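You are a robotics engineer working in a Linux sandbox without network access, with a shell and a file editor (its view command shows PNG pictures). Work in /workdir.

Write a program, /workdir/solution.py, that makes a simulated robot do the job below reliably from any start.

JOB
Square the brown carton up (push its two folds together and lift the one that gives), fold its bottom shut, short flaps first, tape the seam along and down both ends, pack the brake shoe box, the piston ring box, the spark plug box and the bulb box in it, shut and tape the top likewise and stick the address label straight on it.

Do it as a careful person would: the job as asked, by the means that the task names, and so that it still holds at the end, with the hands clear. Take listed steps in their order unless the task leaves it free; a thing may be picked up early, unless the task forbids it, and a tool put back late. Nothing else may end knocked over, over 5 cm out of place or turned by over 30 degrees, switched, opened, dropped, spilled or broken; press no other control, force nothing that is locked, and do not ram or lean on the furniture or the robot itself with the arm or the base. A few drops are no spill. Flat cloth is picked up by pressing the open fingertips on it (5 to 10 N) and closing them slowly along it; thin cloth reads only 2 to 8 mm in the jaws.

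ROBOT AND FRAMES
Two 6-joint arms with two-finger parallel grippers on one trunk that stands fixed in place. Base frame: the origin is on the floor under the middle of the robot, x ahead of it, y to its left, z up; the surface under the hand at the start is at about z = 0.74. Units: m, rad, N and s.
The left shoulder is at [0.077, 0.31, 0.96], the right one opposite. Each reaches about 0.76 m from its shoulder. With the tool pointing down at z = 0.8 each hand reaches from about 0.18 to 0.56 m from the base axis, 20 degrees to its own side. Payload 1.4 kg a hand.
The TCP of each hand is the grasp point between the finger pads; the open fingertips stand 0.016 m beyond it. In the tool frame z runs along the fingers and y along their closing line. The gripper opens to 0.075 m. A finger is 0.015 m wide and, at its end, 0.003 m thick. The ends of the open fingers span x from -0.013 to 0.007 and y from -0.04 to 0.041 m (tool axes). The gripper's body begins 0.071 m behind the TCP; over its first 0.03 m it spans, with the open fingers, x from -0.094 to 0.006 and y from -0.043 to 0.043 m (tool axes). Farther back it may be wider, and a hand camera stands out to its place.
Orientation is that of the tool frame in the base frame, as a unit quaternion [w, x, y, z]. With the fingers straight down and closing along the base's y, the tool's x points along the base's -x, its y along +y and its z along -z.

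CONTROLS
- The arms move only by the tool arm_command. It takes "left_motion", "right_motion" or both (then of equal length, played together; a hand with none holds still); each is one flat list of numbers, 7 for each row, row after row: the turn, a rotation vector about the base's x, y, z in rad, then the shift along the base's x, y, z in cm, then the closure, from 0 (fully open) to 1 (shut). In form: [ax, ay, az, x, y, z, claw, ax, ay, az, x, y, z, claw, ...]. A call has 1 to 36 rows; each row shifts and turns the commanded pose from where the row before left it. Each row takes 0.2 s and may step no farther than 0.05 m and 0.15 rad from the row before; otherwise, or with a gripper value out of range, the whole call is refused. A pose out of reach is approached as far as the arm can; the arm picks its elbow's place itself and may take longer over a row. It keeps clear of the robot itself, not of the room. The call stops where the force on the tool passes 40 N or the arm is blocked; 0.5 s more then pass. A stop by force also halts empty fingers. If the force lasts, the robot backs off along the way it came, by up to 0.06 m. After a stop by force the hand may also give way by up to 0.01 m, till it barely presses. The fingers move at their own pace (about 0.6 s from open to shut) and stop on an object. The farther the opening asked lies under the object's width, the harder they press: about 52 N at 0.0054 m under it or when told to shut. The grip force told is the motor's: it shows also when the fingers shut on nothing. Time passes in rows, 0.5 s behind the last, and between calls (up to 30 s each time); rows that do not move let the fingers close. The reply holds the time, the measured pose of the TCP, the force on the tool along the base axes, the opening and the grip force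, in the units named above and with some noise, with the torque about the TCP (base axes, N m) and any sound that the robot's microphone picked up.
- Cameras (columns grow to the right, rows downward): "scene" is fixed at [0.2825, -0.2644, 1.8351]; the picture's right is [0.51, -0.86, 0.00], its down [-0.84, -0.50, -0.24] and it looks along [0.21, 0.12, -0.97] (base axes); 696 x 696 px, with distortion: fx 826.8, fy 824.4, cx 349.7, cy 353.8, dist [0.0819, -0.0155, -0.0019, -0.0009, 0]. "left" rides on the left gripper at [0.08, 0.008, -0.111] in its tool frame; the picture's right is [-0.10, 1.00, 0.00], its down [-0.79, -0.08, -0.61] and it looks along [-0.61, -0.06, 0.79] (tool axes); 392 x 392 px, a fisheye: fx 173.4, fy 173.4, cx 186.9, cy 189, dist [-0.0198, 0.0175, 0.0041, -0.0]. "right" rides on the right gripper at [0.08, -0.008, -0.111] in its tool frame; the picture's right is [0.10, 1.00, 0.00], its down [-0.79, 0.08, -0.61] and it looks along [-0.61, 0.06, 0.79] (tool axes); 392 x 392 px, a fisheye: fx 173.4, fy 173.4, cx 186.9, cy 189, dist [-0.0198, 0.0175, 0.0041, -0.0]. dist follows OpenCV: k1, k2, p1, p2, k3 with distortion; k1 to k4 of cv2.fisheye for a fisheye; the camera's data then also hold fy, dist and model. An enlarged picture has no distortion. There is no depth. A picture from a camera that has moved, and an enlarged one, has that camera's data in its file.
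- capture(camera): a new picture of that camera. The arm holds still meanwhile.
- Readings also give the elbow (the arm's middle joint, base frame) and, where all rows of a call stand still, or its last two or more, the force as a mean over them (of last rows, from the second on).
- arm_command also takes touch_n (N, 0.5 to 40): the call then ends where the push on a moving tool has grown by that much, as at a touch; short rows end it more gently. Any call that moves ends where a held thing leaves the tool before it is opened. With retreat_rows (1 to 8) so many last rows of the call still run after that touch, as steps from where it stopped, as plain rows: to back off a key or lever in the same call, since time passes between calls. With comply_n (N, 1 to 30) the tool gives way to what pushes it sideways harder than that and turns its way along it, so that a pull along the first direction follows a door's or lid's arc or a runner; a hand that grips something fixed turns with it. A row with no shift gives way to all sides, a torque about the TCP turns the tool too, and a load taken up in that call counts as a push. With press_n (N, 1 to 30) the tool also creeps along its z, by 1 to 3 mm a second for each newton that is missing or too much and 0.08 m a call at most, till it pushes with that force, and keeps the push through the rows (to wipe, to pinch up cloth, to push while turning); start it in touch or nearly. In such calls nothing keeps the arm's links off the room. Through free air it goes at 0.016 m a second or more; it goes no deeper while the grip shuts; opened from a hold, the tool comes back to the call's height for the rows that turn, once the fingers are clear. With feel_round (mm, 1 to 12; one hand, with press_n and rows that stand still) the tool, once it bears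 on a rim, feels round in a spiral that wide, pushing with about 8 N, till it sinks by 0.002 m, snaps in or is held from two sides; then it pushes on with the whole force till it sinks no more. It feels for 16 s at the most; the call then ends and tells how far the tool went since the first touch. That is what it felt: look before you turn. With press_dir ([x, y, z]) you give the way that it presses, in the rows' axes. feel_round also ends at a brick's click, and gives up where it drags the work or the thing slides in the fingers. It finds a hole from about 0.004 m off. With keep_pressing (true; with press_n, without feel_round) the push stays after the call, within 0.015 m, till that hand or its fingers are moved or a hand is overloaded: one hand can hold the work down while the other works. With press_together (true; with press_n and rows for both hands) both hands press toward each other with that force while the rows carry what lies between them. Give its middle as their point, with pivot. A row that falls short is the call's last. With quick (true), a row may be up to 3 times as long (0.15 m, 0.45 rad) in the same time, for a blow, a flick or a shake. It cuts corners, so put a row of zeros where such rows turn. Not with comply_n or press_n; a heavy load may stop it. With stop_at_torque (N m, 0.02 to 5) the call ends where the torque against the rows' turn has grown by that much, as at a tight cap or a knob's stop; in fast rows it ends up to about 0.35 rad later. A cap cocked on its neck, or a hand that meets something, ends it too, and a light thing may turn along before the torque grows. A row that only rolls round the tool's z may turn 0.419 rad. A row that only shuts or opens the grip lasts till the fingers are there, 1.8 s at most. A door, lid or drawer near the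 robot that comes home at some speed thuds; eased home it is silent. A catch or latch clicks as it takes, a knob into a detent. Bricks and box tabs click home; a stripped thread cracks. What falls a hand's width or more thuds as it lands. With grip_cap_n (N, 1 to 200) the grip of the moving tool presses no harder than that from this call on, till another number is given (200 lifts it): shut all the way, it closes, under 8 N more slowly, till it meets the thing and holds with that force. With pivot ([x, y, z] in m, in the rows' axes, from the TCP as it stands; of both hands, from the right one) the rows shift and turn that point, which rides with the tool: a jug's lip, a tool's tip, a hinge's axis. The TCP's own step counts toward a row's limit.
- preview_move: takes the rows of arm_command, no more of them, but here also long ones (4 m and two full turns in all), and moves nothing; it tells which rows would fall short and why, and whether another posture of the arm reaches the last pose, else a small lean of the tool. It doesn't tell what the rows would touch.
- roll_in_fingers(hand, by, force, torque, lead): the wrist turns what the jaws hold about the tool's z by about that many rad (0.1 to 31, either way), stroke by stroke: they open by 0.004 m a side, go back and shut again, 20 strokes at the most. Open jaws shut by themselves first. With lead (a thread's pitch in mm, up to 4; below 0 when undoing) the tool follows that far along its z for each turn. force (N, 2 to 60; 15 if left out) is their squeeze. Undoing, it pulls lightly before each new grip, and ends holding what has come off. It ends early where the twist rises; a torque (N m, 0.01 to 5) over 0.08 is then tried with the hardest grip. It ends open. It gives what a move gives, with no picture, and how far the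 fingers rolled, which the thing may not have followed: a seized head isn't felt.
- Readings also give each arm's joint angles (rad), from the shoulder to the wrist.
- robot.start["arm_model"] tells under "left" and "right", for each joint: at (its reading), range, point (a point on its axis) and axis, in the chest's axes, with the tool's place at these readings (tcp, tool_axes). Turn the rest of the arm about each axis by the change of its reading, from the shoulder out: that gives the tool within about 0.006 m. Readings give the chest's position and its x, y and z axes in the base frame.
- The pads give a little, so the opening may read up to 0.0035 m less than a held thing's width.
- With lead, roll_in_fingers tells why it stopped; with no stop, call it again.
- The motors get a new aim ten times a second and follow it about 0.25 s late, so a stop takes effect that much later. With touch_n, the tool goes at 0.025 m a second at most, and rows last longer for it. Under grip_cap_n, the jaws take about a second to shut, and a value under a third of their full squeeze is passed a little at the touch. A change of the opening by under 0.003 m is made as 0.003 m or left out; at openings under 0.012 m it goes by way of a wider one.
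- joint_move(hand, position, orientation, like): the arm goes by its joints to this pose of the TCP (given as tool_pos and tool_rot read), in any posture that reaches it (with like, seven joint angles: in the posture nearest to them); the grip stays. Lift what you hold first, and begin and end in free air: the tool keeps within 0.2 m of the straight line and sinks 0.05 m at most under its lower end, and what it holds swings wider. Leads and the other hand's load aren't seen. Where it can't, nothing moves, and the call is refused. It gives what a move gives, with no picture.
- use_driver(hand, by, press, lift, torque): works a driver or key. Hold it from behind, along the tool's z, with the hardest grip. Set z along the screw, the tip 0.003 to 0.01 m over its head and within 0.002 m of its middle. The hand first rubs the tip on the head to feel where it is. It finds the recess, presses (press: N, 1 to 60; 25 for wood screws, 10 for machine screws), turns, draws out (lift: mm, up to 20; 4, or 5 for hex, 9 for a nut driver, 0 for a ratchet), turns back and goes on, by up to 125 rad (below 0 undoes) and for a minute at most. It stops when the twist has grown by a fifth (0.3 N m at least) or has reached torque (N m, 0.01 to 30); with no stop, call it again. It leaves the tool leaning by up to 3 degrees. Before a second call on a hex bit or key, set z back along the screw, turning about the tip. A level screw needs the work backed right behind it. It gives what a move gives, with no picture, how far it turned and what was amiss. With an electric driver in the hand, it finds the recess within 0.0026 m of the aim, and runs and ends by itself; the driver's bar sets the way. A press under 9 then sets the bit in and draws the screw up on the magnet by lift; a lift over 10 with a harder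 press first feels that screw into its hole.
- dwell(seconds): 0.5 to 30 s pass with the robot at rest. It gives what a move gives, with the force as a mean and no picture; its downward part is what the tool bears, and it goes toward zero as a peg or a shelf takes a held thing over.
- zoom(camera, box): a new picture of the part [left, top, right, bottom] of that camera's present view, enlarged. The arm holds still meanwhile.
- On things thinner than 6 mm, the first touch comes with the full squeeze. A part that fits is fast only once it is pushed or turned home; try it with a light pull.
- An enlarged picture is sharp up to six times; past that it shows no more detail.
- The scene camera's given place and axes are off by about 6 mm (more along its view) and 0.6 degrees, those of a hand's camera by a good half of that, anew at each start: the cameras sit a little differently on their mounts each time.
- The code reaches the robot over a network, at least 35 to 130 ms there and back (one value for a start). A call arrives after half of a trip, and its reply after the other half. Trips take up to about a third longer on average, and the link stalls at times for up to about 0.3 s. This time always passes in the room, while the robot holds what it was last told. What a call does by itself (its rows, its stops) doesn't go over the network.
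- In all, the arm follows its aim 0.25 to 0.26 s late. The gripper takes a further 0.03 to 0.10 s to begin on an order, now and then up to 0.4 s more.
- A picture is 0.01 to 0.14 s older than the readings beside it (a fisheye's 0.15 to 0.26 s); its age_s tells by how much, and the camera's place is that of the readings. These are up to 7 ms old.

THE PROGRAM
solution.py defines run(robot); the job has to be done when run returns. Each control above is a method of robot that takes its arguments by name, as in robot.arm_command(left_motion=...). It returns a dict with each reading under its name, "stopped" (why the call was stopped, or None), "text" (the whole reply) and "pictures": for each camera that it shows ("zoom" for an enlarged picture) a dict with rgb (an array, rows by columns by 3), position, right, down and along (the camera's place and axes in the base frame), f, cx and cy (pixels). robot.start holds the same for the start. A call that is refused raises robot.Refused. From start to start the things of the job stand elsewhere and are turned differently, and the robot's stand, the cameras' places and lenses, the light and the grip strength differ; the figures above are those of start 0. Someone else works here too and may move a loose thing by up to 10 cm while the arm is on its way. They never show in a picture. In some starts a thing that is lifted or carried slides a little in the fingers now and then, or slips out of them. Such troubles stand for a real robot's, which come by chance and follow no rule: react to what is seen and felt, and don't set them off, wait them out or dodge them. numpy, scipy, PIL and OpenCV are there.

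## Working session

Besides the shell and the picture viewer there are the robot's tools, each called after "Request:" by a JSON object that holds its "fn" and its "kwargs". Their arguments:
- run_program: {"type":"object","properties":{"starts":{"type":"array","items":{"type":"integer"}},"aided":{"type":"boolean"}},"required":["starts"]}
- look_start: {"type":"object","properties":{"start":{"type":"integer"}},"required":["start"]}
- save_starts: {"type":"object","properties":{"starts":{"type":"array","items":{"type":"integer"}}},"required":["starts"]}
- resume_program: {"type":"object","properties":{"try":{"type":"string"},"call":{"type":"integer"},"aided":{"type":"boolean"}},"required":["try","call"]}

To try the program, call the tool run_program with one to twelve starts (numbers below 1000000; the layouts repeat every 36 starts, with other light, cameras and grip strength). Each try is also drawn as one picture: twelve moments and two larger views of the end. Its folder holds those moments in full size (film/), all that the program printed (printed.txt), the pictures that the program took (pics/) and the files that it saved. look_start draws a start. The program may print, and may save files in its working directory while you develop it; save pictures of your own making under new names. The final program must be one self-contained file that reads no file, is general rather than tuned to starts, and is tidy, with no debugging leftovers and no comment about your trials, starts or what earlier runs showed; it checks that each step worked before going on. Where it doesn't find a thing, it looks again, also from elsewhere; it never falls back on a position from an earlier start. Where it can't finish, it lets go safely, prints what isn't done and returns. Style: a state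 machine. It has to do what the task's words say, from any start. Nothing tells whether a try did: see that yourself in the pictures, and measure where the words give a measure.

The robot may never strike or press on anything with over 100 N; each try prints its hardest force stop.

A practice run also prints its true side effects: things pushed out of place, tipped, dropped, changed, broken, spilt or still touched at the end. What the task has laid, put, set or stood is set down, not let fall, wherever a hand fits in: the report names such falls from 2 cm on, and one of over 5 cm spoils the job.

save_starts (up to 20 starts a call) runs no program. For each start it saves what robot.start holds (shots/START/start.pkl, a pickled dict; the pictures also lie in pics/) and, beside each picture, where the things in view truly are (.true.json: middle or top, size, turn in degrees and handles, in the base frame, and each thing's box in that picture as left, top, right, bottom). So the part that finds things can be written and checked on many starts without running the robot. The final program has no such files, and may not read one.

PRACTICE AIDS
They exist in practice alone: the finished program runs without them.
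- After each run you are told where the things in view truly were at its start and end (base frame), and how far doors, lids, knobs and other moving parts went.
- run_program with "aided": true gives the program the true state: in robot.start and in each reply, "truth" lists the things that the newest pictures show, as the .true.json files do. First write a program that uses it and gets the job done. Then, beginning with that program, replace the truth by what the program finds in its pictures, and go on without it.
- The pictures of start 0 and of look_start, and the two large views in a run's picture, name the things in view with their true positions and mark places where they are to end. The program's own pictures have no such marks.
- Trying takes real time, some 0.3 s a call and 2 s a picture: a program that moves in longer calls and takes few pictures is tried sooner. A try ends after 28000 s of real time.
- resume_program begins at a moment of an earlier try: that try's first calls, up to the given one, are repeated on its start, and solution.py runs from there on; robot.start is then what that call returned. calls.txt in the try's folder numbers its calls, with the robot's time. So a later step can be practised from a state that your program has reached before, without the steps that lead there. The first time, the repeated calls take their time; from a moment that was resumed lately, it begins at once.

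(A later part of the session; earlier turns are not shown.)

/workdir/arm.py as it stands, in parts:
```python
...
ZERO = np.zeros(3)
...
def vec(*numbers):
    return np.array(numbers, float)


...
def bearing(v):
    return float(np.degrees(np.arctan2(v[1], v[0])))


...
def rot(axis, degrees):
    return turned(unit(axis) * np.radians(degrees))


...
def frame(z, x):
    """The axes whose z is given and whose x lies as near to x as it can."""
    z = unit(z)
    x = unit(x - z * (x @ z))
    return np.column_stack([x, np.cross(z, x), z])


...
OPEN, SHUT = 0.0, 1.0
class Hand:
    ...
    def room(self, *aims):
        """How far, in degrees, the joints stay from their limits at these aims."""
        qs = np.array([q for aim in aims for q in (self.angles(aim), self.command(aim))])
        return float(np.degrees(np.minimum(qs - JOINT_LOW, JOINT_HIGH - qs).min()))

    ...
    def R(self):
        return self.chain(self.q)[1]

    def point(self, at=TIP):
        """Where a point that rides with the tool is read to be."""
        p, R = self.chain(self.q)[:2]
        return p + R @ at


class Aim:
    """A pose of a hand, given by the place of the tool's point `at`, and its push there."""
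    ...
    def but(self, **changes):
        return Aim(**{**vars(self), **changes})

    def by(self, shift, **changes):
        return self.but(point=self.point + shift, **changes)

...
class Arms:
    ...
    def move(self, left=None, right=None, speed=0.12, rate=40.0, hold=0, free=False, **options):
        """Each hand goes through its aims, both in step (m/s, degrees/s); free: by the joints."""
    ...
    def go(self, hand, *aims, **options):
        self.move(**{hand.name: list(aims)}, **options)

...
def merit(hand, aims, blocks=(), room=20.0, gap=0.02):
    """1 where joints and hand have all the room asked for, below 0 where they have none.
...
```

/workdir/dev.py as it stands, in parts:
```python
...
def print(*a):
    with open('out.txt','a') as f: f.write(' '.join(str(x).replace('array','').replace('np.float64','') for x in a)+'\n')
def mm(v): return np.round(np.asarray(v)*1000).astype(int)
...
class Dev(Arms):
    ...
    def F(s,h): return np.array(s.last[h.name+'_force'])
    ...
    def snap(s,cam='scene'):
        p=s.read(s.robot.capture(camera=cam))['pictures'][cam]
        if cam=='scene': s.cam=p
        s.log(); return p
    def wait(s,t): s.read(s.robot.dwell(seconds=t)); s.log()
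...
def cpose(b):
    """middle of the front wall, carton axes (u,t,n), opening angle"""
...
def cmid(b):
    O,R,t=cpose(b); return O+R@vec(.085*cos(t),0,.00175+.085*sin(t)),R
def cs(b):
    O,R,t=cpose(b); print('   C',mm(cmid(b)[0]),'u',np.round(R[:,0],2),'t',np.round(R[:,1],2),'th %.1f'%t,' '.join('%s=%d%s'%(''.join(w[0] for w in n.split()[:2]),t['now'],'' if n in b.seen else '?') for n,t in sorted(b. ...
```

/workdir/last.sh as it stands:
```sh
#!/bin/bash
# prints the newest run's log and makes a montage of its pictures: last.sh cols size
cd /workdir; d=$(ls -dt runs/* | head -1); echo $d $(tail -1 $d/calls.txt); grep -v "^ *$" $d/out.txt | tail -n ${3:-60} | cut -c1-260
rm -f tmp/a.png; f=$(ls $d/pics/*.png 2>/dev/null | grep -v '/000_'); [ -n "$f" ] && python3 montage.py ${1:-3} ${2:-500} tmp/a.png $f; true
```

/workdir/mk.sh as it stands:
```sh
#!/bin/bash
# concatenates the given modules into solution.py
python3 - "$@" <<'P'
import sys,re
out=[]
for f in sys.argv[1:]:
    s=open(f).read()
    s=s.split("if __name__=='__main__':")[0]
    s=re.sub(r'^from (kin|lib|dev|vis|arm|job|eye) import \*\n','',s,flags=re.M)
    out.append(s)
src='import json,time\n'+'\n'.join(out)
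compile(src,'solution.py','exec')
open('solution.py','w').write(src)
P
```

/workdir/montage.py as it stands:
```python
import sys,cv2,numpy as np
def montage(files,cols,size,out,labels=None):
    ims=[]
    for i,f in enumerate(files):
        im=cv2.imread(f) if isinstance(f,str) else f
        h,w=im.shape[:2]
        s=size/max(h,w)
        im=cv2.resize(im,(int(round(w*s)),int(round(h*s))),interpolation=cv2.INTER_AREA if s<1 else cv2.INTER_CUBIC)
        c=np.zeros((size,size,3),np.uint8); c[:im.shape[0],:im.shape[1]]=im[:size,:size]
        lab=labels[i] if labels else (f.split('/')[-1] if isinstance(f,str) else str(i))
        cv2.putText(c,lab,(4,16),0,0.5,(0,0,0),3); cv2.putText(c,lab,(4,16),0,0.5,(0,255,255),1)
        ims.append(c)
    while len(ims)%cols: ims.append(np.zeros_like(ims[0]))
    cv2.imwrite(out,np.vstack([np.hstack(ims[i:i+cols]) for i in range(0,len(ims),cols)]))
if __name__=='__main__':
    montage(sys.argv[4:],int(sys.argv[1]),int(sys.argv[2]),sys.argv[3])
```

Request:
{"fn": "resume_program", "kwargs": {"try": "024_start20", "call": 28, "aided": true}}

```text
start 20: the program ran to its end; ended at 78 s after 13 calls; force stops 0; side effects: none; picture: runs/027_start20/film.png
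truly, at the start (base frame, m): brown carton middle [0.45, -0.165, 0.742], turned -90.0 degrees; brake shoe box middle [0.313, 0.063, 0.758], turned -77.0 degrees; brown carton inside top [0.405, -0.165, 0.828], turned -90.0 degrees; piston ring box middle [0.407, 0.212, 0.75], turned 168.0 degrees; spark plug box middle [0.509, 0.239, 0.752], turned 155.0 degrees; bulb box middle [0.638, -0.043, 0.759], turned 2.0 degrees; address label middle [0.635, 0.15, 0.815], turned -90.0 degrees; brown carton front bottom flap middle [0.356, -0.165, 0.742], turned to 0.0 degrees (shut 90.0, open 0.0); brown carton left bottom flap middle [0.36, -0.13, 0.749], turned to 0.0 degrees (shut 90.0, open 0.0); brown carton left wall middle [0.45, -0.13, 0.749], turned to 2.0 degrees (shut 90.0, open 0.0); brown carton back bottom flap middle [0.356, -0.335, 0.752], turned to 0.0 degrees (shut 90.0, open 0.0); brown carton back wall middle [0.45, -0.335, 0.752], turned to 178.0 degrees (shut 90.0, open 0.0); brown carton left top flap middle [0.54, -0.13, 0.749], turned to 0.0 degrees (shut 90.0, open 0.0); brown carton front top flap middle [0.544, -0.165, 0.742], turned to 0.0 degrees (shut 90.0, open 0.0); brown carton back top flap middle [0.544, -0.335, 0.752], turned to 0.0 degrees (shut 90.0, open 0.0); label feeder middle [0.661, 0.15, 0.777], turned -90.0 degrees
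truly, at the end (base frame, m): brown carton middle [0.351, -0.132, 0.876], turned -124.0 degrees; brake shoe box middle [0.313, 0.063, 0.758], turned -77.0 degrees; brown carton inside top [0.423, -0.181, 0.921], turned -124.0 degrees; spark plug box middle [0.509, 0.239, 0.752], turned 155.0 degrees; bulb box middle [0.638, -0.043, 0.759], turned 2.0 degrees; address label middle [0.635, 0.15, 0.815], turned -90.0 degrees; brown carton left wall middle [0.5, -0.063, 0.876], turned to 102.7 degrees (shut 90.0, open 0.0); brown carton right wall middle [0.363, -0.265, 0.876], turned to 102.7 degrees (shut 90.0, open 0.0); brown carton left bottom flap middle [0.499, -0.064, 0.966], turned to 0.7 degrees (shut 90.0, open 0.0); brown carton left top flap middle [0.5, -0.064, 0.787], turned to 0.6 degrees (shut 90.0, open 0.0); brown carton right bottom flap middle [0.363, -0.265, 0.966], turned to 0.0 degrees (shut 90.0, open 0.0); brown carton right top flap middle [0.363, -0.265, 0.787], turned to -0.0 degrees (shut 90.0, open 0.0); brown carton back wall middle [0.512, -0.196, 0.876], turned to 77.3 degrees (shut 90.0, open 0.0); brown carton back bottom flap middle [0.512, -0.196, 0.97], turned to -0.0 degrees (shut 90.0, open 0.0); brown carton front bottom flap middle [0.351, -0.132, 0.97], turned to 0.1 degrees (shut 90.0, open 0.0); brown carton back top flap middle [0.512, -0.196, 0.783], turned to 0.3 degrees (shut 90.0, open 0.0)
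truly, parts that move: brown carton front bottom flap turns from 90 (shut) to 0 (open) degrees: 0 at the start, 0 to 0.1 on the way, 0.1 at the end; brown carton left bottom flap turns from 90 (shut) to 0 (open) degrees: 0 at the start, 0 to 0.7 on the way, 0.7 at the end; brown carton left wall turns from 90 (shut) to 0 (open) degrees: 2 at the start, 2 to 124.3 on the way, 102.7 at the end; brown carton back bottom flap turns from 90 (shut) to 0 (open) degrees: 0 at the start, 0 to 0 on the way, -0 at the end; brown carton back wall turns from 90 (shut) to 0 (open) degrees: 178 at the start, 55.7 to 178 on the way, 77.3 at the end; brown carton left top flap turns from 90 (shut) to 0 (open) degrees: 0 at the start, 0 to 0.6 on the way, 0.6 at the end; brown carton front top flap turns from 90 (shut) to 0 (open) degrees: 0 at the start, 0 to 0 on the way, 0 at the end; brown carton back top flap turns from 90 (shut) to 0 (open) degrees: 0 at the start, 0 to 0.3 on the way, 0.3 at the end
```

```bash
cd /workdir; ./last.sh 2 500
```

```text
runs/027_start20 41 77.7 s zoom
resumed 024_start20 28 dt 0.00
left 0.19 (1, -10, 30)
right 1.63 [ 0.366  0.746 -0.557] [0.134 0.55  0.824]
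  !limit left [0. 0. 0. 0. 2. 0.]
#29 | l [465   8 978] e[ 5 -1 -1] r[0 0 2] F[ 4 -2 -3] | r [ 436 -377  974] e[-1  1 -5] r[-1  0  0] F[ 3 -4  0]
#30 | l [459 -21 830] e[2 0 2] r[ 0 -1  0] F[-2  2  2] | r [ 434 -346  826] e[-4  2 -2] r[0 1 0] F[0 0 1]
#31 | l [457 -59 836] e[2 2 7] r[-1 -2  0] F[-4  2  4] | r [ 440 -310  826] e[-1 -2 -3] r[-1  0  0] F[ 2 -4 -2]
   C [ 448 -180  829] u [-0.07 -1.    0.  ] t [ 1.   -0.07  0.  ] th 91.9  
#32 | l [457 -61 836] e[2 0 7] r[-1 -2  0] F[-3  8  3] | r [ 440 -309  826] e[-1 -1 -3] r[ 0  0 -1] F[  1 -11  -2]
   C [ 448 -180  829] u [-0.07 -1.    0.  ] t [ 1.   -0.07 -0.  ] th 91.8  
#33 | l [455 -60 843] e[ 0  2 -5] r[0 0 0] F[ 3  6 -4] | r [ 442 -307  848] e[ 1  0 -1] r[0 1 0] F[-1 -7 -2]
   C [ 446 -179  833] u [-0.07 -1.   -0.02] t [ 1.   -0.07 -0.03] th 91.9  
#34 | l [454 -56 909] e[0 0 4] r[ 0 -2 -1] F[ 4  6 -3] | r [ 444 -304  906] e[ 1 -1 -2] r[ 0  1 -1] F[-1 -7 -2]
   C [ 442 -176  890] u [-0.06 -1.   -0.08] t [ 0.88 -0.01 -0.48] th 95.2  
#35 | l [458 -51 933] e[ 7  0 10] r[-1 -3  0] F[ 1  8 -2] | r [ 447 -299  924] e[ 0 -1 -2] r[ 0  0 -1] F[ 0 -7 -3]
   C [ 433 -172  912] u [-0.14 -0.99 -0.1 ] t [ 0.56  0.   -0.83] th 98.3  
#36 | l [453 -66 918] e[  3 -19  21] r[-4 -5 -2] F[-6  3  0] | r [ 442 -278  899] e[-8 16  2] r[2 2 1] F[ 0 -2  2]
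   C [ 424 -169  876] u [-0.63 -0.78  0.  ] t [ 0.  0. -1.] th 124.3  
#37 | l [449 -64 894] e[ -1 -18  17] r[-3 -3 -2] F[0 1 2] | r [ 441 -277  880] e[-9 17  3] r[3 2 1] F[ 0 -2  1]
   C [ 424 -168  876] u [-0.63 -0.77  0.  ] t [ 0. -0. -1.] th 124.3  
#38 | l [455 -50 885] e[ 5 -3  8] r[-2 -2  0] F[0 0 2] | r [ 445 -285  878] e[-5  9  1] r[2 1 0] F[-1  1  2]
   C [ 429 -163  876] u [-0.63 -0.78 -0.  ] t [-0.  0. -1.] th 117.0  
#39 | l [453   6 875] e[ 3  2 -2] r[1 0 1] F[ 4 -3  0] | r [ 452 -345  879] e[ 2 -1  2] r[ 0 -1 -1] F[-3  4  1]
   C [ 431 -164  876] u [-0.56 -0.83  0.  ] t [ 0. -0. -1.] th 102.7  
   C [ 431 -164  876] u [-0.56 -0.83  0.  ] t [ 0. -0. -1.] th 102.7  
```

```bash
cd /workdir; cat > exp.py <<'E'
from job import *
@guard
def run(b):
    l,r=b.left.aim,b.right.aim
    def rel():
        c,Rc=cmid(b); print('     t%.1f'%b.clock,mm(c),np.round(Rc[:,0],3),np.round(Rc[:,1],3),'th',cpose(b)[2],'rel',[mm((h.point()-c)@Rc) for h in b.hands])
    rel()
    for dz in (0.01,0.02,0.03,0.05):
        b.move(l.by(dz*Z),r.by(dz*Z),speed=0.05); rel()
    for i in range(4): b.wait(1.0); rel()
    b.snap('left'); b.snap('right'); rel()
    b.wait(5); rel()
E
./mk.sh arm.py dev.py job.py exp.py
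```

```text
(no output)
```

Request:
{"fn": "resume_program", "kwargs": {"try": "027_start20", "call": 32, "aided": true}}

```text
start 20: the program ran to its end; ended at 79 s after 11 calls; force stops 0; side effects: spares carton right is still touched; spares carton left is still touched; picture: runs/028_start20/film.png
truly, at the start (base frame, m): brown carton middle [0.45, -0.165, 0.742], turned -90.0 degrees; brake shoe box middle [0.313, 0.063, 0.758], turned -77.0 degrees; brown carton inside top [0.405, -0.165, 0.828], turned -90.0 degrees; piston ring box middle [0.407, 0.212, 0.75], turned 168.0 degrees; spark plug box middle [0.509, 0.239, 0.752], turned 155.0 degrees; bulb box middle [0.638, -0.043, 0.759], turned 2.0 degrees; address label middle [0.635, 0.15, 0.815], turned -90.0 degrees; brown carton front bottom flap middle [0.356, -0.165, 0.742], turned to 0.0 degrees (shut 90.0, open 0.0); brown carton left bottom flap middle [0.36, -0.13, 0.749], turned to 0.0 degrees (shut 90.0, open 0.0); brown carton left wall middle [0.45, -0.13, 0.749], turned to 2.0 degrees (shut 90.0, open 0.0); brown carton back bottom flap middle [0.356, -0.335, 0.752], turned to 0.0 degrees (shut 90.0, open 0.0); brown carton back wall middle [0.45, -0.335, 0.752], turned to 178.0 degrees (shut 90.0, open 0.0); brown carton left top flap middle [0.54, -0.13, 0.749], turned to 0.0 degrees (shut 90.0, open 0.0); brown carton front top flap middle [0.544, -0.165, 0.742], turned to 0.0 degrees (shut 90.0, open 0.0); brown carton back top flap middle [0.544, -0.335, 0.752], turned to 0.0 degrees (shut 90.0, open 0.0); label feeder middle [0.661, 0.15, 0.777], turned -90.0 degrees
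truly, at the end (base frame, m): brown carton middle [0.445, -0.182, 0.763], turned -95.0 degrees; brake shoe box middle [0.313, 0.063, 0.758], turned -77.0 degrees; piston ring box middle [0.407, 0.212, 0.75], turned 168.0 degrees; spark plug box middle [0.509, 0.239, 0.752], turned 155.0 degrees; bulb box middle [0.638, -0.043, 0.759], turned 2.0 degrees; address label middle [0.635, 0.15, 0.815], turned -90.0 degrees; brown carton left wall middle [0.455, -0.06, 0.871], turned to 101.9 degrees (shut 90.0, open 0.0); brown carton right wall middle [0.435, -0.299, 0.829], turned to 101.9 degrees (shut 90.0, open 0.0); brown carton left bottom flap middle [0.366, -0.052, 0.871], turned to -0.0 degrees (shut 90.0, open 0.0); brown carton left top flap middle [0.545, -0.068, 0.871], turned to 0.6 degrees (shut 90.0, open 0.0); brown carton right bottom flap middle [0.345, -0.291, 0.828], turned to -0.0 degrees (shut 90.0, open 0.0); brown carton right top flap middle [0.525, -0.307, 0.828], turned to -0.0 degrees (shut 90.0, open 0.0); brown carton back wall middle [0.445, -0.177, 0.937], turned to 78.1 degrees (shut 90.0, open 0.0); brown carton back bottom flap middle [0.352, -0.169, 0.937], turned to 0.0 degrees (shut 90.0, open 0.0); brown carton back top flap middle [0.539, -0.185, 0.936], turned to 0.0 degrees (shut 90.0, open 0.0); brown carton front bottom flap middle [0.352, -0.174, 0.763], turned to 0.1 degrees (shut 90.0, open 0.0)
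truly, parts that move: brown carton front bottom flap turns from 90 (shut) to 0 (open) degrees: 0 at the start, 0 to 0.1 on the way, 0.1 at the end; brown carton left bottom flap turns from 90 (shut) to 0 (open) degrees: 0 at the start, 0 to 0 on the way, -0 at the end; brown carton left wall turns from 90 (shut) to 0 (open) degrees: 2 at the start, 2 to 101.9 on the way, 101.9 at the end; brown carton back bottom flap turns from 90 (shut) to 0 (open) degrees: 0 at the start, 0 to 0 on the way, 0 at the end; brown carton back wall turns from 90 (shut) to 0 (open) degrees: 178 at the start, 78.1 to 178 on the way, 78.1 at the end; brown carton left top flap turns from 90 (shut) to 0 (open) degrees: 0 at the start, 0 to 0.6 on the way, 0.6 at the end; brown carton front top flap turns from 90 (shut) to 0 (open) degrees: 0 at the start, 0 to 0 on the way, 0 at the end; brown carton back top flap turns from 90 (shut) to 0 (open) degrees: 0 at the start, 0 to 0 on the way, 0 at the end
```

```bash
cd /workdir; ./last.sh 2 500
```

```text
runs/028_start20 43 78.6 s dwell
resumed 027_start20 32 dt 0.00
     t62.5 [ 448 -180  829] [-0.068 -0.998  0.   ] [ 0.998 -0.068 -0.001] th 91.8 rel [([-120,    0,    7]), ([129,   0,  -3])]
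#33 | l [457 -60 837] e[ 1  1 -2] r[ 0 -1  0] F[ 4  5 -3] | r [ 439 -307  836] e[-2  1 -3] r[ 0  1 -1] F[-2 -7 -1]
     t63.8 [ 447 -179  829] [-0.078 -0.997 -0.   ] [ 0.997 -0.078 -0.003] th 91.4 rel [([-120,    0,    8]), ([128,   1,   7])]
#34 | l [456 -59 842] e[ 1  2 -6] r[ 0 -1  1] F[ 4  6 -6] | r [ 442 -307  846] e[ 1  1 -2] r[0 1 0] F[-1 -6 -2]
     t64.6 [ 447 -178  832] [-0.08  -0.997 -0.018] [ 0.997 -0.08  -0.016] th 92.1 rel [([-120,   -1,    8]), ([128,   5,  17])]
#35 | l [456 -59 855] e[ 1  2 -4] r[ 0 -1  1] F[ 4  6 -4] | r [ 441 -306  857] e[ 0  1 -2] r[0 1 0] F[-1 -5 -1]
     t65.4 [ 446 -178  838] [-0.085 -0.994 -0.071] [ 0.996 -0.085 -0.01 ] th 95.2 rel [([-120,    0,    8]), ([126,   5,  28])]
#36 | l [456 -62 879] e[1 0 0] r[ 0 -2  0] F[ 4  5 -3] | r [ 441 -304  877] e[ 0  3 -1] r[1 1 0] F[-1 -5 -2]
     t66.4 [ 445 -179  850] [-0.089 -0.98  -0.178] [ 0.996 -0.09  -0.   ] th 101.7 rel [([-121,    0,    8]), ([118,   6,  50])]
     t68.0 [ 445 -179  850] [-0.088 -0.98  -0.177] [ 0.996 -0.09  -0.   ] th 101.7 rel [([-121,   -1,    8]), ([118,   6,  50])]
     t69.6 [ 445 -179  850] [-0.087 -0.98  -0.177] [ 0.996 -0.088 -0.001] th 101.7 rel [([-121,    0,    8]), ([118,   6,  50])]
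     t71.2 [ 445 -179  850] [-0.085 -0.98  -0.178] [ 0.996 -0.086 -0.001] th 101.7 rel [([-121,    0,    8]), ([118,   6,  51])]
     t72.8 [ 445 -179  850] [-0.085 -0.98  -0.177] [ 0.996 -0.086 -0.   ] th 101.8 rel [([-121,    0,    8]), ([118,   6,  51])]
     t72.8 [ 445 -179  850] [-0.085 -0.98  -0.177] [ 0.996 -0.086 -0.   ] th 101.8 rel [([-121,    0,    8]), ([118,   6,  51])]
     t78.6 [ 445 -179  850] [-0.084 -0.98  -0.178] [ 0.996 -0.085  0.001] th 101.9 rel [([-121,    0,    8]), ([118,   7,  51])]
```

View /workdir/tmp/a.png

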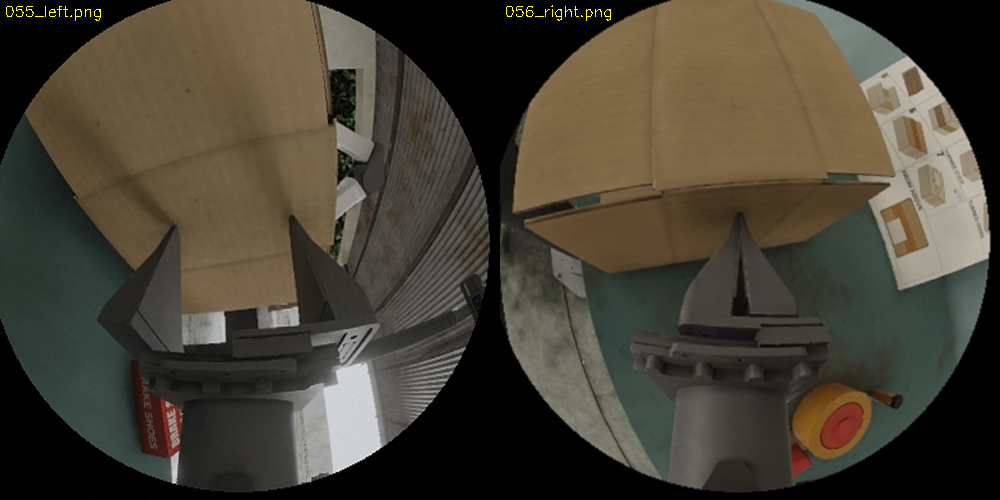

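```bash
cd /workdir; cat > exp.py <<'E'
from job import *
@guard
def run(b):
    b.quiet=True
    l,r=b.left.aim,b.right.aim
    def rel():
        c,Rc=cmid(b); return (b.right.point()-c)@Rc,(b.left.point()-c)@Rc,cpose(b)[2]
    b.move(l.but(push=ZERO),r.but(push=ZERO)); b.go(b.right,r.by(-0.03*Y,push=ZERO))
    for name,z,x,sq in (('ylean+x',(0,.77,-.64),Z,7),('ylean-x',(.0,.9,-.42),-Z,7),('perp',(0.1,1,-.1),-Z,7),('xlean',(.5,.86,0),-Z,7),('xlean14',(.5,.86,0),-Z,14),('xlean4',(.5,.86,0),-Z,4)):
        c,Rc=cmid(b); u=Rc[:,0]; R=frame(vec(*z),x)
        a=Aim(c+0.1235*u,R,SHUT); L=l.but(point=c-0.1235*u,push=ZERO)
        if b.right.room(a)<0: print(name,'no room',b.right.room(a)); continue
        b.move(L.by(-0.01*u),a.by(0.05*u),free=True); b.move(L,a,speed=0.05)
        L,a=L.but(push=sq*u),a.but(push=-sq*u)
        b.move(L,a); r0=rel()
        b.move(L.by(0.03*Z),a.by(0.03*Z),speed=0.05); r1=rel()
        print(name,'R',mm(r0[0]),mm(r1[0]),'L',mm(r0[1]),mm(r1[1]),r0[2],r1[2],b.F(b.left),b.F(b.right))
        b.move(L,a,speed=0.05); b.move(L.but(push=ZERO),a.but(push=ZERO)); b.move(L.by(-0.01*u,push=ZERO),a.by(0.05*u,push=ZERO))
E
./mk.sh arm.py dev.py job.py exp.py
```

```text
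(no output)
```

Request:
{"fn": "resume_program", "kwargs": {"try": "027_start20", "call": 32, "aided": true}}

```text
start 20: the program ran to its end; ended at 74 s after 9 calls; force stops 0; side effects: none; picture: runs/029_start20/film.png
truly, at the start (base frame, m): brown carton middle [0.45, -0.165, 0.742], turned -90.0 degrees; brake shoe box middle [0.313, 0.063, 0.758], turned -77.0 degrees; brown carton inside top [0.405, -0.165, 0.828], turned -90.0 degrees; piston ring box middle [0.407, 0.212, 0.75], turned 168.0 degrees; spark plug box middle [0.509, 0.239, 0.752], turned 155.0 degrees; bulb box middle [0.638, -0.043, 0.759], turned 2.0 degrees; address label middle [0.635, 0.15, 0.815], turned -90.0 degrees; brown carton front bottom flap middle [0.356, -0.165, 0.742], turned to 0.0 degrees (shut 90.0, open 0.0); brown carton left bottom flap middle [0.36, -0.13, 0.749], turned to 0.0 degrees (shut 90.0, open 0.0); brown carton left wall middle [0.45, -0.13, 0.749], turned to 2.0 degrees (shut 90.0, open 0.0); brown carton back bottom flap middle [0.356, -0.335, 0.752], turned to 0.0 degrees (shut 90.0, open 0.0); brown carton back wall middle [0.45, -0.335, 0.752], turned to 178.0 degrees (shut 90.0, open 0.0); brown carton left top flap middle [0.54, -0.13, 0.749], turned to 0.0 degrees (shut 90.0, open 0.0); brown carton front top flap middle [0.544, -0.165, 0.742], turned to 0.0 degrees (shut 90.0, open 0.0); brown carton back top flap middle [0.544, -0.335, 0.752], turned to 0.0 degrees (shut 90.0, open 0.0); label feeder middle [0.661, 0.15, 0.777], turned -90.0 degrees
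truly, at the end (base frame, m): brown carton middle [0.448, -0.178, 0.742], turned -97.0 degrees; brake shoe box middle [0.313, 0.063, 0.758], turned -77.0 degrees; piston ring box middle [0.407, 0.212, 0.75], turned 168.0 degrees; spark plug box middle [0.509, 0.239, 0.752], turned 155.0 degrees; bulb box middle [0.638, -0.043, 0.759], turned 2.0 degrees; address label middle [0.635, 0.15, 0.815], turned -90.0 degrees; brown carton left wall middle [0.462, -0.056, 0.829], turned to 90.8 degrees (shut 90.0, open 0.0); brown carton right wall middle [0.433, -0.298, 0.829], turned to 90.8 degrees (shut 90.0, open 0.0); brown carton left bottom flap middle [0.373, -0.045, 0.829], turned to -0.0 degrees (shut 90.0, open 0.0); brown carton left top flap middle [0.551, -0.067, 0.829], turned to 0.6 degrees (shut 90.0, open 0.0); brown carton right top flap middle [0.523, -0.309, 0.829], turned to -0.0 degrees (shut 90.0, open 0.0); brown carton right bottom flap middle [0.344, -0.287, 0.829], turned to -0.0 degrees (shut 90.0, open 0.0); brown carton back wall middle [0.448, -0.176, 0.915], turned to 89.2 degrees (shut 90.0, open 0.0); brown carton back bottom flap middle [0.355, -0.165, 0.915], turned to 0.0 degrees (shut 90.0, open 0.0); brown carton front bottom flap middle [0.354, -0.167, 0.742], turned to 0.1 degrees (shut 90.0, open 0.0); brown carton back top flap middle [0.541, -0.187, 0.915], turned to 0.0 degrees (shut 90.0, open 0.0)
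truly, parts that move: brown carton front bottom flap turns from 90 (shut) to 0 (open) degrees: 0 at the start, 0 to 0.1 on the way, 0.1 at the end; brown carton left bottom flap turns from 90 (shut) to 0 (open) degrees: 0 at the start, 0 to 0 on the way, -0 at the end; brown carton left wall turns from 90 (shut) to 0 (open) degrees: 2 at the start, 2 to 95.1 on the way, 90.8 at the end; brown carton back bottom flap turns from 90 (shut) to 0 (open) degrees: 0 at the start, 0 to 0 on the way, 0 at the end; brown carton back wall turns from 90 (shut) to 0 (open) degrees: 178 at the start, 85 to 178 on the way, 89.2 at the end; brown carton left top flap turns from 90 (shut) to 0 (open) degrees: 0 at the start, 0 to 0.6 on the way, 0.6 at the end; brown carton front top flap turns from 90 (shut) to 0 (open) degrees: 0 at the start, 0 to 0.9 on the way, 0.9 at the end; brown carton back top flap turns from 90 (shut) to 0 (open) degrees: 0 at the start, 0 to 0 on the way, 0 at the end
```

```bash
cd /workdir; ./last.sh 2 500
```

```text
runs/029_start20 41 74.2 s arm_command
resumed 027_start20 32 dt 0.00
ylean+x R [128  -2  -5] [125   5  28] L [-119    1    8] [-120    0    9] 91.7 95.1 [ 4.5  6.4 -3.6] [-1.6 -7.1 -1.8]
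ylean-x no room -15.049016202122171
perp no room -47.30901466995962
xlean no room -11.167714763423056
xlean14 no room -11.167714763423056
xlean4 no room -11.167714763423056
```

```bash
cd /workdir; cat > exp.py <<'E'
from job import *
@guard
def run(b):
    b.quiet=True
    l,r=b.left.aim,b.right.aim
    def rel():
        c,Rc=cmid(b); return (b.right.point()-c)@Rc,(b.left.point()-c)@Rc,cpose(b)[2]
    b.move(l.but(push=ZERO),r.but(push=ZERO)); b.move(l.by(0.03*Y,push=ZERO),r.by(-0.01*Y,push=ZERO))
    for g,ay,ax in ((1,0,0),(1,20,0),(1,35,0),(1,48,0),(1,-20,0),(1,-33,0),(1,0,15),(1,0,30),(1,0,45),(0,35,0),(0,0,20),(1,25,25)):
        c,Rc=cmid(b); u=Rc[:,0]
        best=max(((merit(b.left,[A]),A) for A in [Aim(c-0.1235*u,rot(u,k)@frame(u,-Z)@rot(Y,ay)@rot(X,s*ax),g) for k in range(0,360,15) for s in (1,-1)]),key=lambda x:x[0])
        L=best[1]; a=r.but(point=c+0.1235*u,push=ZERO)
        b.move(L.by(-0.04*u),a.by(0.01*u),free=True); b.move(L,a,speed=0.05)
        L,a=L.but(push=7*u),a.but(push=-7*u)
        b.move(L,a); r0=rel()
        b.move(L.by(0.03*Z),a.by(0.0*Z),speed=0.05); r1=rel()
        print((g,ay,ax),'m%.1f'%best[0],'z',np.round(L.R[:,2],2),'u in tool',np.round(u@L.R,2),'L',mm(r0[1]),mm(r1[1]),r0[2],r1[2],b.F(b.left))
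        b.move(L,a,speed=0.05); b.move(L.but(push=ZERO),a.but(push=ZERO)); b.move(L.by(-0.04*u,push=ZERO),a.by(0.01*u,push=ZERO))
E
./mk.sh arm.py dev.py job.py exp.py
```

```text
(no output)
```

Request:
{"fn": "resume_program", "kwargs": {"try": "027_start20", "call": 32, "aided": true}}

```text
start 20: the program ran to its end; ended at 185 s after 86 calls; force stops 0; side effects: none; picture: runs/030_start20/film.png
truly, at the start (base frame, m): brown carton middle [0.45, -0.165, 0.742], turned -90.0 degrees; brake shoe box middle [0.313, 0.063, 0.758], turned -77.0 degrees; brown carton inside top [0.405, -0.165, 0.828], turned -90.0 degrees; piston ring box middle [0.407, 0.212, 0.75], turned 168.0 degrees; spark plug box middle [0.509, 0.239, 0.752], turned 155.0 degrees; bulb box middle [0.638, -0.043, 0.759], turned 2.0 degrees; address label middle [0.635, 0.15, 0.815], turned -90.0 degrees; brown carton front bottom flap middle [0.356, -0.165, 0.742], turned to 0.0 degrees (shut 90.0, open 0.0); brown carton left bottom flap middle [0.36, -0.13, 0.749], turned to 0.0 degrees (shut 90.0, open 0.0); brown carton left wall middle [0.45, -0.13, 0.749], turned to 2.0 degrees (shut 90.0, open 0.0); brown carton back bottom flap middle [0.356, -0.335, 0.752], turned to 0.0 degrees (shut 90.0, open 0.0); brown carton back wall middle [0.45, -0.335, 0.752], turned to 178.0 degrees (shut 90.0, open 0.0); brown carton left top flap middle [0.54, -0.13, 0.749], turned to 0.0 degrees (shut 90.0, open 0.0); brown carton front top flap middle [0.544, -0.165, 0.742], turned to 0.0 degrees (shut 90.0, open 0.0); brown carton back top flap middle [0.544, -0.335, 0.752], turned to 0.0 degrees (shut 90.0, open 0.0); label feeder middle [0.661, 0.15, 0.777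], turned -90.0 degrees
truly, at the end (base frame, m): brown carton middle [0.447, -0.027, 0.742], turned -73.0 degrees; brake shoe box middle [0.298, 0.113, 0.758], turned -71.0 degrees; brown carton inside top [0.405, -0.04, 0.828], turned -73.0 degrees; spark plug box middle [0.509, 0.239, 0.752], turned 155.0 degrees; bulb box middle [0.64, -0.043, 0.759], turned 2.0 degrees; address label middle [0.635, 0.15, 0.815], turned -90.0 degrees; brown carton right wall middle [0.494, -0.177, 0.82], turned to 65.3 degrees (shut 90.0, open 0.0); brown carton left wall middle [0.422, 0.055, 0.822], turned to 65.3 degrees (shut 90.0, open 0.0); brown carton right bottom flap middle [0.408, -0.204, 0.82], turned to -0.0 degrees (shut 90.0, open 0.0); brown carton left top flap middle [0.508, 0.081, 0.822], turned to 0.6 degrees (shut 90.0, open 0.0); brown carton right top flap middle [0.58, -0.151, 0.82], turned to -0.0 degrees (shut 90.0, open 0.0); brown carton left bottom flap middle [0.336, 0.027, 0.821], turned to 1.6 degrees (shut 90.0, open 0.0); brown carton back wall middle [0.468, -0.095, 0.9], turned to 114.7 degrees (shut 90.0, open 0.0); brown carton back bottom flap middle [0.379, -0.123, 0.9], turned to 0.0 degrees (shut 90.0, open 0.0); brown carton back top flap middle [0.558, -0.067, 0.9], turned to 0.0 degrees (shut 90.0, open 0.0); brown carton front top flap middle [0.537, 0.0, 0.742], turned to 1.0 degrees (shut 90.0, open 0.0)
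truly, parts that move: brown carton front bottom flap turns from 90 (shut) to 0 (open) degrees: 0 at the start, 0 to 0.4 on the way, 0.3 at the end; brown carton left bottom flap turns from 90 (shut) to 0 (open) degrees: 0 at the start, 0 to 2.4 on the way, 1.6 at the end; brown carton left wall turns from 90 (shut) to 0 (open) degrees: 2 at the start, 2 to 93.6 on the way, 65.3 at the end; brown carton back bottom flap turns from 90 (shut) to 0 (open) degrees: 0 at the start, 0 to 0 on the way, 0 at the end; brown carton back wall turns from 90 (shut) to 0 (open) degrees: 178 at the start, 86.4 to 178 on the way, 114.7 at the end; brown carton left top flap turns from 90 (shut) to 0 (open) degrees: 0 at the start, 0 to 0.6 on the way, 0.6 at the end; brown carton front top flap turns from 90 (shut) to 0 (open) degrees: 0 at the start, 0 to 1.2 on the way, 1 at the end; brown carton back top flap turns from 90 (shut) to 0 (open) degrees: 0 at the start, 0 to 0 on the way, 0 at the end
```

```bash
cd /workdir; ./last.sh 2 500
```

```text
runs/030_start20 118 185.1 s arm_command
resumed 027_start20 32 dt 0.00
(1, 0, 0) m0.9 z [-0.07 -1.    0.  ] u in tool [0. 0. 1.] L [-117    0    8] [-116    0    9] 93.5 89.1 [ 5.1  5.  -3.3]
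(1, 20, 0) m1.6 z [ 0.03 -0.94 -0.33] u in tool [-0.34  0.    0.94] L [-110    1   15] [-90   1  44] 54.6 55.5 [-0.7  1.8 -2.3]
(1, 35, 0) m1.6 z [-0.01 -0.82 -0.57] u in tool [-0.57  0.    0.82] L [-112    1   12] [-94  -2  38] 51.3 53.9 [-0.6  0.9 -3.2]
(1, 48, 0) m1.6 z [ 0.04 -0.67 -0.74] u in tool [-0.74 -0.    0.67] L [-111    0   16] [-92   0  40] 50.3 50.5 [-0.6  1.1 -3.6]
(1, -20, 0) m0.5 z [ 0.4  -0.9  -0.17] u in tool [0.34 0.   0.94] L [-113    1    6] [-99   2  31] 53.6 58.3 [ 2.3  0.2 -3.4]
(1, -33, 0) m0.5 z [ 0.63 -0.73 -0.27] u in tool [0.54 0.   0.84] L [-119    0    4] [-115    1   13] 65.0 65.6 [ 0.7  4.6 -4.8]
(1, 0, 15) m1.6 z [ 0.23 -0.94 -0.26] u in tool [-0.   -0.26  0.97] L [-116    1    2] [-116    1    2] 68.2 73.4 [ 2.4  5.  -3.7]
(1, 0, 30) m1.6 z [ 0.09 -0.87 -0.49] u in tool [ 0.   -0.5   0.87] L [-115    5    7] [-98   5  42] 71.3 65.1 [-1.9  3.1 -2.4]
(1, 0, 45) m1.6 z [-0.16 -0.77 -0.61] u in tool [ 0.   -0.71  0.71] L [-119    1    2] [-104    4   27] 60.3 56.6 [-1.3  2.1 -2.2]
(0, 35, 0) m1.6 z [ 0.21 -0.79 -0.57] u in tool [-0.57 -0.    0.82] L [-120    0    1] [-108    3   22] 61.7 59.7 [-2.   3.4 -2.9]
(0, 0, 20) m1.6 z [ 0.27 -0.9  -0.34] u in tool [-0.   -0.34  0.94] L [-117    1   -2] [-109    1   26] 72.5 72.4 [ 2.8  4.6 -2.6]
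(1, 25, 25) m1.6 z [ 0.07 -0.84 -0.54] u in tool [-0.42  0.38  0.82] L [-118    4    6] [-118    4    9] 64.8 69.6 [-1.7  5.2 -2.6]
```

```bash
cd /workdir; cat > exp.py <<'E'
from job import *
@guard
def run(b):
    b.quiet=True
    l,r=b.left.aim,b.right.aim
    def rel():
        c,Rc=cmid(b); return (b.right.point()-c)@Rc,(b.left.point()-c)@Rc,cpose(b)[2]
    b.move(l.but(push=ZERO),r.but(push=ZERO)); 
    l=l.but(R=rot(Z,14)@l.R)
    b.move(l.by(0.2*Y-0.02*X,push=ZERO),r.by(0.195*Y-0.02*X,push=ZERO),speed=0.06); cs(b)
    b.move(b.left.aim.by(0.01*Y),b.right.aim.by(-0.03*Y))
    for g,ay,ax in ((1,15,0),(1,-15,0),(1,0,15),(1,30,0),(1,-30,0),(1,0,30),(1,0,45),(1,-42,0),(0,15,0),(0,-30,0),(0,0,30)):
        c,Rc=cmid(b); u=Rc[:,0]
        best=max(((merit(b.right,[A]),A) for A in [Aim(c+0.1235*u,rot(u,k)@frame(-u,-Z)@rot(Y,ay)@rot(X,s*ax),g) for k in range(0,360,15) for s in (1,-1)]),key=lambda x:x[0])
        a=best[1]; L=l.but(point=c-0.1235*u,push=ZERO,R=rot(Z,bearing(u)+94)@l.R)
        b.move(L.by(-0.01*u),a.by(0.04*u),free=True); b.move(L,a,speed=0.05)
        L,a=L.but(push=7*u),a.but(push=-7*u)
        b.move(L,a); r0=rel()
        b.move(L.by(0.03*Z),a.by(0.03*Z),speed=0.05); r1=rel()
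        print((g,ay,ax),'m%.1f'%best[0],'z',np.round(a.R[:,2],2),'u in tool',np.round(-u@a.R,2),'R',mm(r0[0]),mm(r1[0]),'L',mm(r0[1]),mm(r1[1]),r0[2],r1[2],b.F(b.right),mm(c))
        b.move(L,a,speed=0.05); b.move(L.but(push=ZERO),a.but(push=ZERO)); b.move(L.by(-0.01*u,push=ZERO),a.by(0.04*u,push=ZERO))
E
./mk.sh arm.py dev.py job.py exp.py
```

```text
(no output)
```

Request:
{"fn": "resume_program", "kwargs": {"try": "027_start20", "call": 32, "aided": true}}

```text
start 20: the program ran to its end; ended at 213 s after 80 calls; force stops 24, the hardest at 54 N; side effects: spares brake shoes on the floor; picture: runs/031_start20/film.png
truly, at the start (base frame, m): brown carton middle [0.45, -0.165, 0.742], turned -90.0 degrees; brake shoe box middle [0.313, 0.063, 0.758], turned -77.0 degrees; brown carton inside top [0.405, -0.165, 0.828], turned -90.0 degrees; piston ring box middle [0.407, 0.212, 0.75], turned 168.0 degrees; spark plug box middle [0.509, 0.239, 0.752], turned 155.0 degrees; bulb box middle [0.638, -0.043, 0.759], turned 2.0 degrees; address label middle [0.635, 0.15, 0.815], turned -90.0 degrees; brown carton front bottom flap middle [0.356, -0.165, 0.742], turned to 0.0 degrees (shut 90.0, open 0.0); brown carton left bottom flap middle [0.36, -0.13, 0.749], turned to 0.0 degrees (shut 90.0, open 0.0); brown carton left wall middle [0.45, -0.13, 0.749], turned to 2.0 degrees (shut 90.0, open 0.0); brown carton back bottom flap middle [0.356, -0.335, 0.752], turned to 0.0 degrees (shut 90.0, open 0.0); brown carton back wall middle [0.45, -0.335, 0.752], turned to 178.0 degrees (shut 90.0, open 0.0); brown carton left top flap middle [0.54, -0.13, 0.749], turned to 0.0 degrees (shut 90.0, open 0.0); brown carton front top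 flap middle [0.544, -0.165, 0.742], turned to 0.0 degrees (shut 90.0, open 0.0); brown carton back top flap middle [0.544, -0.335, 0.752], turned to 0.0 degrees (shut 90.0, open 0.0); label feeder middle [0.661, 0.15, 0.777], turned -90.0 degrees
truly, at the end (base frame, m): brown carton middle [0.475, -0.109, 0.742], turned -62.0 degrees; brake shoe box middle [0.326, 0.192, 0.027], turned -27.0 degrees; piston ring box middle [0.406, 0.226, 0.75], turned 173.0 degrees; spark plug box middle [0.509, 0.239, 0.752], turned 155.0 degrees; bulb box middle [0.645, -0.039, 0.759], turned 1.0 degrees; address label middle [0.635, 0.15, 0.815], turned -90.0 degrees; brown carton left wall middle [0.431, -0.025, 0.825], turned to 71.4 degrees (shut 90.0, open 0.0); brown carton right wall middle [0.545, -0.24, 0.824], turned to 71.4 degrees (shut 90.0, open 0.0); brown carton left bottom flap middle [0.352, -0.068, 0.825], turned to 0.4 degrees (shut 90.0, open 0.0); brown carton right bottom flap middle [0.465, -0.282, 0.824], turned to 1.0 degrees (shut 90.0, open 0.0); brown carton right top flap middle [0.625, -0.199, 0.823], turned to -0.8 degrees (shut 90.0, open 0.0); brown carton left top flap middle [0.51, 0.017, 0.825], turned to -0.1 degrees (shut 90.0, open 0.0); brown carton front bottom flap middle [0.393, -0.153, 0.742], turned to 0.4 degrees (shut 90.0, open 0.0); brown carton front top flap middle [0.558, -0.065, 0.744], turned to 3.1 degrees (shut 90.0, open 0.0); brown carton back wall middle [0.501, -0.157, 0.907], turned to 108.6 degrees (shut 90.0, open 0.0); brown carton back bottom flap middle [0.418, -0.201, 0.907], turned to -0.5 degrees (shut 90.0, open 0.0)
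truly, parts that move: brown carton front bottom flap turns from 90 (shut) to 0 (open) degrees: 0 at the start, 0 to 0.7 on the way, 0.4 at the end; brown carton left bottom flap turns from 90 (shut) to 0 (open) degrees: 0 at the start, 0 to 5.5 on the way, 0.4 at the end; brown carton left wall turns from 90 (shut) to 0 (open) degrees: 2 at the start, 2 to 135 on the way, 71.4 at the end; brown carton back bottom flap turns from 90 (shut) to 0 (open) degrees: 0 at the start, -0.9 to 0 on the way, -0.5 at the end; brown carton back wall turns from 90 (shut) to 0 (open) degrees: 178 at the start, 45 to 178 on the way, 108.6 at the end; brown carton left top flap turns from 90 (shut) to 0 (open) degrees: 0 at the start, -0.1 to 0.6 on the way, -0.1 at the end; brown carton front top flap turns from 90 (shut) to 0 (open) degrees: 0 at the start, 0 to 3.8 on the way, 3.1 at the end; brown carton back top flap turns from 90 (shut) to 0 (open) degrees: 0 at the start, 0 to 0.1 on the way, 0.1 at the end
```

```bash
cd /workdir; ./last.sh 2 500
```

```text
runs/031_start20 112 213.0 s arm_command
  !limit left [ 0.  0.  0. 26.  0.  0.]
  !limit right [ 0.  0.  0. 27.  0. 21.]
  STOP a move was cut short: stopped in row 9 (left hand): the force on the tool passed its limit at 42 N (the readings
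  !limit left [ 0.  0.  0. 26.  0.  0.]
  !limit right [ 0.  0.  0. 29.  0. 21.]
  STOP a move was cut short: stopped in row 7 (left hand): the force on the tool passed its limit at 44 N (the readings
  !limit left [ 0.  0.  0. 22.  0.  0.]
  !limit right [ 0.  0.  0. 32.  0. 21.]
(0, 15, 0) m-1.3 z [-0.07  0.99 -0.13] u in tool [-0.26 -0.    0.97] R [151  38 -19] [127  25 -63] L [-133   -4  -56] [-146  -10  -52] 76.9 63.8 [ 5.5 -5.7 -3.4] [ 450 -122  826]
  !limit left [ 0.  0.  0. 26.  0.  0.]
  !limit right [ 0.  0.  0. 29.  0. 21.]
  STOP a move was cut short: stopped in row 3 (left hand): the force on the tool passed its limit at 46 N (the readings
  !limit left [ 0.  0.  0. 26.  0.  0.]
  !limit right [ 0.  0.  0. 27.  0. 21.]
  STOP a move was cut short: stopped in row 7 (left hand): the force on the tool passed its limit at 40 N (the readings
  !limit left [ 0.  0.  0. 28.  0.  0.]
  !limit right [ 0.  0.  0. 39.  0. 17.]
  STOP a move was cut short: stopped in row 7 (left hand): the force on the tool passed its limit at 41 N (the readings
  !limit left [ 0.  0.  0. 28.  0.  0.]
  !limit right [ 0.  0.  5. 26.  0.  0.]
  STOP a move was cut short: stopped in row 22 (left hand): the force on the tool passed its limit at 41 N (the reading
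  !limit left [ 0.  0.  0. 26.  0.  0.]
  !limit right [0. 0. 0. 6. 0. 0.]
  STOP a move was cut short: stopped in row 7 (left hand): the force on the tool passed its limit at 43 N (the readings
  !limit left [ 0.  0.  0. 26.  0.  0.]
  !limit right [0. 0. 0. 8. 0. 0.]
  STOP a move was cut short: stopped in row 3 (left hand): the force on the tool passed its limit at 42 N (the readings
  !limit left [ 0.  0.  0. 22.  0.  0.]
  !limit right [ 0.  0.  0. 11.  0.  0.]
(0, -30, 0) m-0.2 z [ 0.09  0.96 -0.25] u in tool [ 0.5  -0.    0.87] R [121 -11 -57] [110  -4 -64] L [-147   -7  -53] [-152  -12  -50] 63.0 59.1 [ 7.1 -5.4 -2.9] [ 461 -126  826]
  !limit left [ 0.  0.  0. 26.  0.  0.]
  !limit right [0. 0. 0. 8. 0. 0.]
  STOP a move was cut short: stopped in row 3 (left hand): the force on the tool passed its limit at 40 N (the readings
  !limit left [ 0.  0.  0. 26.  0.  0.]
  !limit right [0. 0. 0. 6. 0. 0.]
  STOP a move was cut short: stopped in row 3 (left hand): the force on the tool passed its limit at 51 N (the readings
  !limit left [ 0.  0.  0. 28.  0.  0.]
  !limit right [ 0.  0.  5. 26.  0.  0.]
  STOP a move was cut short: stopped in row 4 (left hand): the force on the tool passed its limit at 43 N (the readings
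  !limit left [ 0.  0.  0. 27.  0.  0.]
  !limit right [ 0.  0.  5. 29.  0.  0.]
  STOP a move was cut short: stopped in row 12 (left hand): the force on the tool passed its limit at 40 N (the reading
  !limit left [ 0.  0.  0. 25.  0.  0.]
  !limit right [0. 0. 0. 7. 0. 0.]
  STOP a move was cut short: stopped in row 9 (left hand): the force on the tool passed its limit at 41 N (the readings
  !limit left [ 0.  0.  0. 25.  0.  0.]
  !limit right [ 0.  0.  0. 10.  0.  0.]
  STOP a move was cut short: stopped in row 5 (left hand): the force on the tool passed its limit at 47 N (the readings
  !limit left [ 0.  0.  0. 21.  0.  0.]
  !limit right [ 0.  0.  0. 12.  0.  0.]
(0, 0, 30) m-0.3 z [-0.05  0.93 -0.35] u in tool [-0.   -0.5   0.87] R [125  12 -64] [119  10 -63] L [-148  -10  -53] [-153  -13  -48] 59.3 53.2 [ 7.9 -7.4 -1.7] [ 473 -132  825]
  !limit left [ 0.  0.  0. 25.  0.  0.]
  !limit right [0. 0. 0. 9. 0. 0.]
  STOP a move was cut short: stopped in row 3 (left hand): the force on the tool passed its limit at 54 N (the readings
  !limit left [ 0.  0.  0. 25.  0.  0.]
  !limit right [0. 0. 0. 7. 0. 0.]
  STOP a move was cut short: stopped in row 3 (left hand): the force on the tool passed its limit at 53 N (the readings
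  !limit left [ 0.  0.  0. 27.  0.  0.]
  !limit right [ 0.  0.  5. 29.  0.  0.]
  STOP a move was cut short: stopped in row 4 (left hand): the force on the tool passed its limit at 45 N (the readings
```

```bash
cd /workdir; grep -v "limit\|STOP" runs/031_start20/out.txt | cut -c1-200; head -12 runs/031_start20/out.txt | cut -c1-100
```

```text
resumed 027_start20 32 dt 0.00
   C [445 -29 818] u [-0.07 -1.    0.  ] t [ 1.   -0.07 -0.  ] th 118.6 lb=5 
(1, 15, 0) m0.7 z [-0.    0.97 -0.25] u in tool [-0.26 -0.    0.97] R [124 -22  -1] [119 -21  29] L [-120   -8  -36] [-114   -5  -35] 92.0 101.4 [-0.5 -6.4 -1.4] [445 -44 825]
(1, -15, 0) m0.8 z [ 0.01  0.97 -0.26] u in tool [0.26 0.   0.97] R [128 -15   2] [128 -15   1] L [-121  -12  -38] [-119  -12  -38] 92.0 89.6 [  3.9 -13.4  -4.3] [454 -47 829]
(1, 0, 15) m0.3 z [ 0.09  0.99 -0.1 ] u in tool [0.   0.26 0.97] R [124  -6  -2] [124  -5  -1] L [-106   -8  -57] [-102   -7  -55] 100.8 105.7 [ 0.  -4.  -4.3] [465 -54 851]
(1, 30, 0) m0.8 z [ 0.36  0.9  -0.25] u in tool [-0.5   0.    0.87] R [127  -8   2] [125  -8   2] L [-121   -5  -44] [-127   -6  -42] 86.4 87.5 [ 2.7 -8.5 -1.6] [461 -60 825]
(1, -30, 0) m1.5 z [ 0.    0.88 -0.48] u in tool [ 0.5  -0.    0.87] R [128  -1   2] [100  -3  43] L [-123   -6  -46] [-124   -6  -48] 91.8 126.8 [ 0.  -3.6 -2.2] [465 -60 829]
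(1, 0, 30) m1.3 z [ 0.08  0.9  -0.43] u in tool [-0.    0.5   0.87] R [121  -7 -15] [118  -7 -14] L [-125    0  -50] [-134   -2  -47] 82.3 72.6 [-0.1 -5.5 -3.3] [466 -91 824]
(1, 0, 45) m1.6 z [ 0.18  0.77 -0.61] u in tool [-0.    0.71  0.71] R [122  -5  -3] [121  -6  -2] L [-127    1  -52] [-135   -2  -50] 80.3 77.4 [ 0.7 -6.1 -2.7] [ 462 -100  828]
(1, -42, 0) m1.6 z [ 0.12  0.81 -0.58] u in tool [0.67 0.   0.74] R [ 83  -7 -73] [ 98   1 -47] L [-152   -1  -47] [-154   -4  -43] 55.1 52.0 [-1.3 -2.  -2.1] [ 457 -108  827]
  note ['heard: thud']
(0, 15, 0) m-1.3 z [-0.07  0.99 -0.13] u in tool [-0.26 -0.    0.97] R [151  38 -19] [127  25 -63] L [-133   -4  -56] [-146  -10  -52] 76.9 63.8 [ 5.5 -5.7 -3.4] [ 450 -122  826]
(0, -30, 0) m-0.2 z [ 0.09  0.96 -0.25] u in tool [ 0.5  -0.    0.87] R [121 -11 -57] [110  -4 -64] L [-147   -7  -53] [-152  -12  -50] 63.0 59.1 [ 7.1 -5.4 -2.9] [ 461 -126  826]
(0, 0, 30) m-0.3 z [-0.05  0.93 -0.35] u in tool [-0.   -0.5   0.87] R [125  12 -64] [119  10 -63] L [-148  -10  -53] [-153  -13  -48] 59.3 53.2 [ 7.9 -7.4 -1.7] [ 473 -132  825]
resumed 027_start20 32 dt 0.00
  !limit left [ 0.  0.  0. 24.  2.  0.]
  !limit right [ 0.  0.  0.  0.  0. 14.]
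  STOP a move was cut short: left hand out of reach, approached as far as the arm can
   C [445 -29 818] u [-0.07 -1.    0.  ] t [ 1.   -0.07 -0.  ] th 118.6 lb=5 
  !limit left [ 0.  0.  0. 12.  0.  0.]
  !limit left [ 0.  0.  0. 12.  0.  0.]
  !limit left [ 0.  0.  0. 11.  0.  0.]
  !limit left [0. 0. 0. 9. 0. 0.]
(1, 15, 0) m0.7 z [-0.    0.97 -0.25] u in tool [-0.26 -0.    0.97] R [124 -22  -1] [119 -21  29] L 
  !limit left [ 0.  0.  0. 12.  0.  0.]
  !limit left [ 0.  0.  0. 12.  0.  0.]
```

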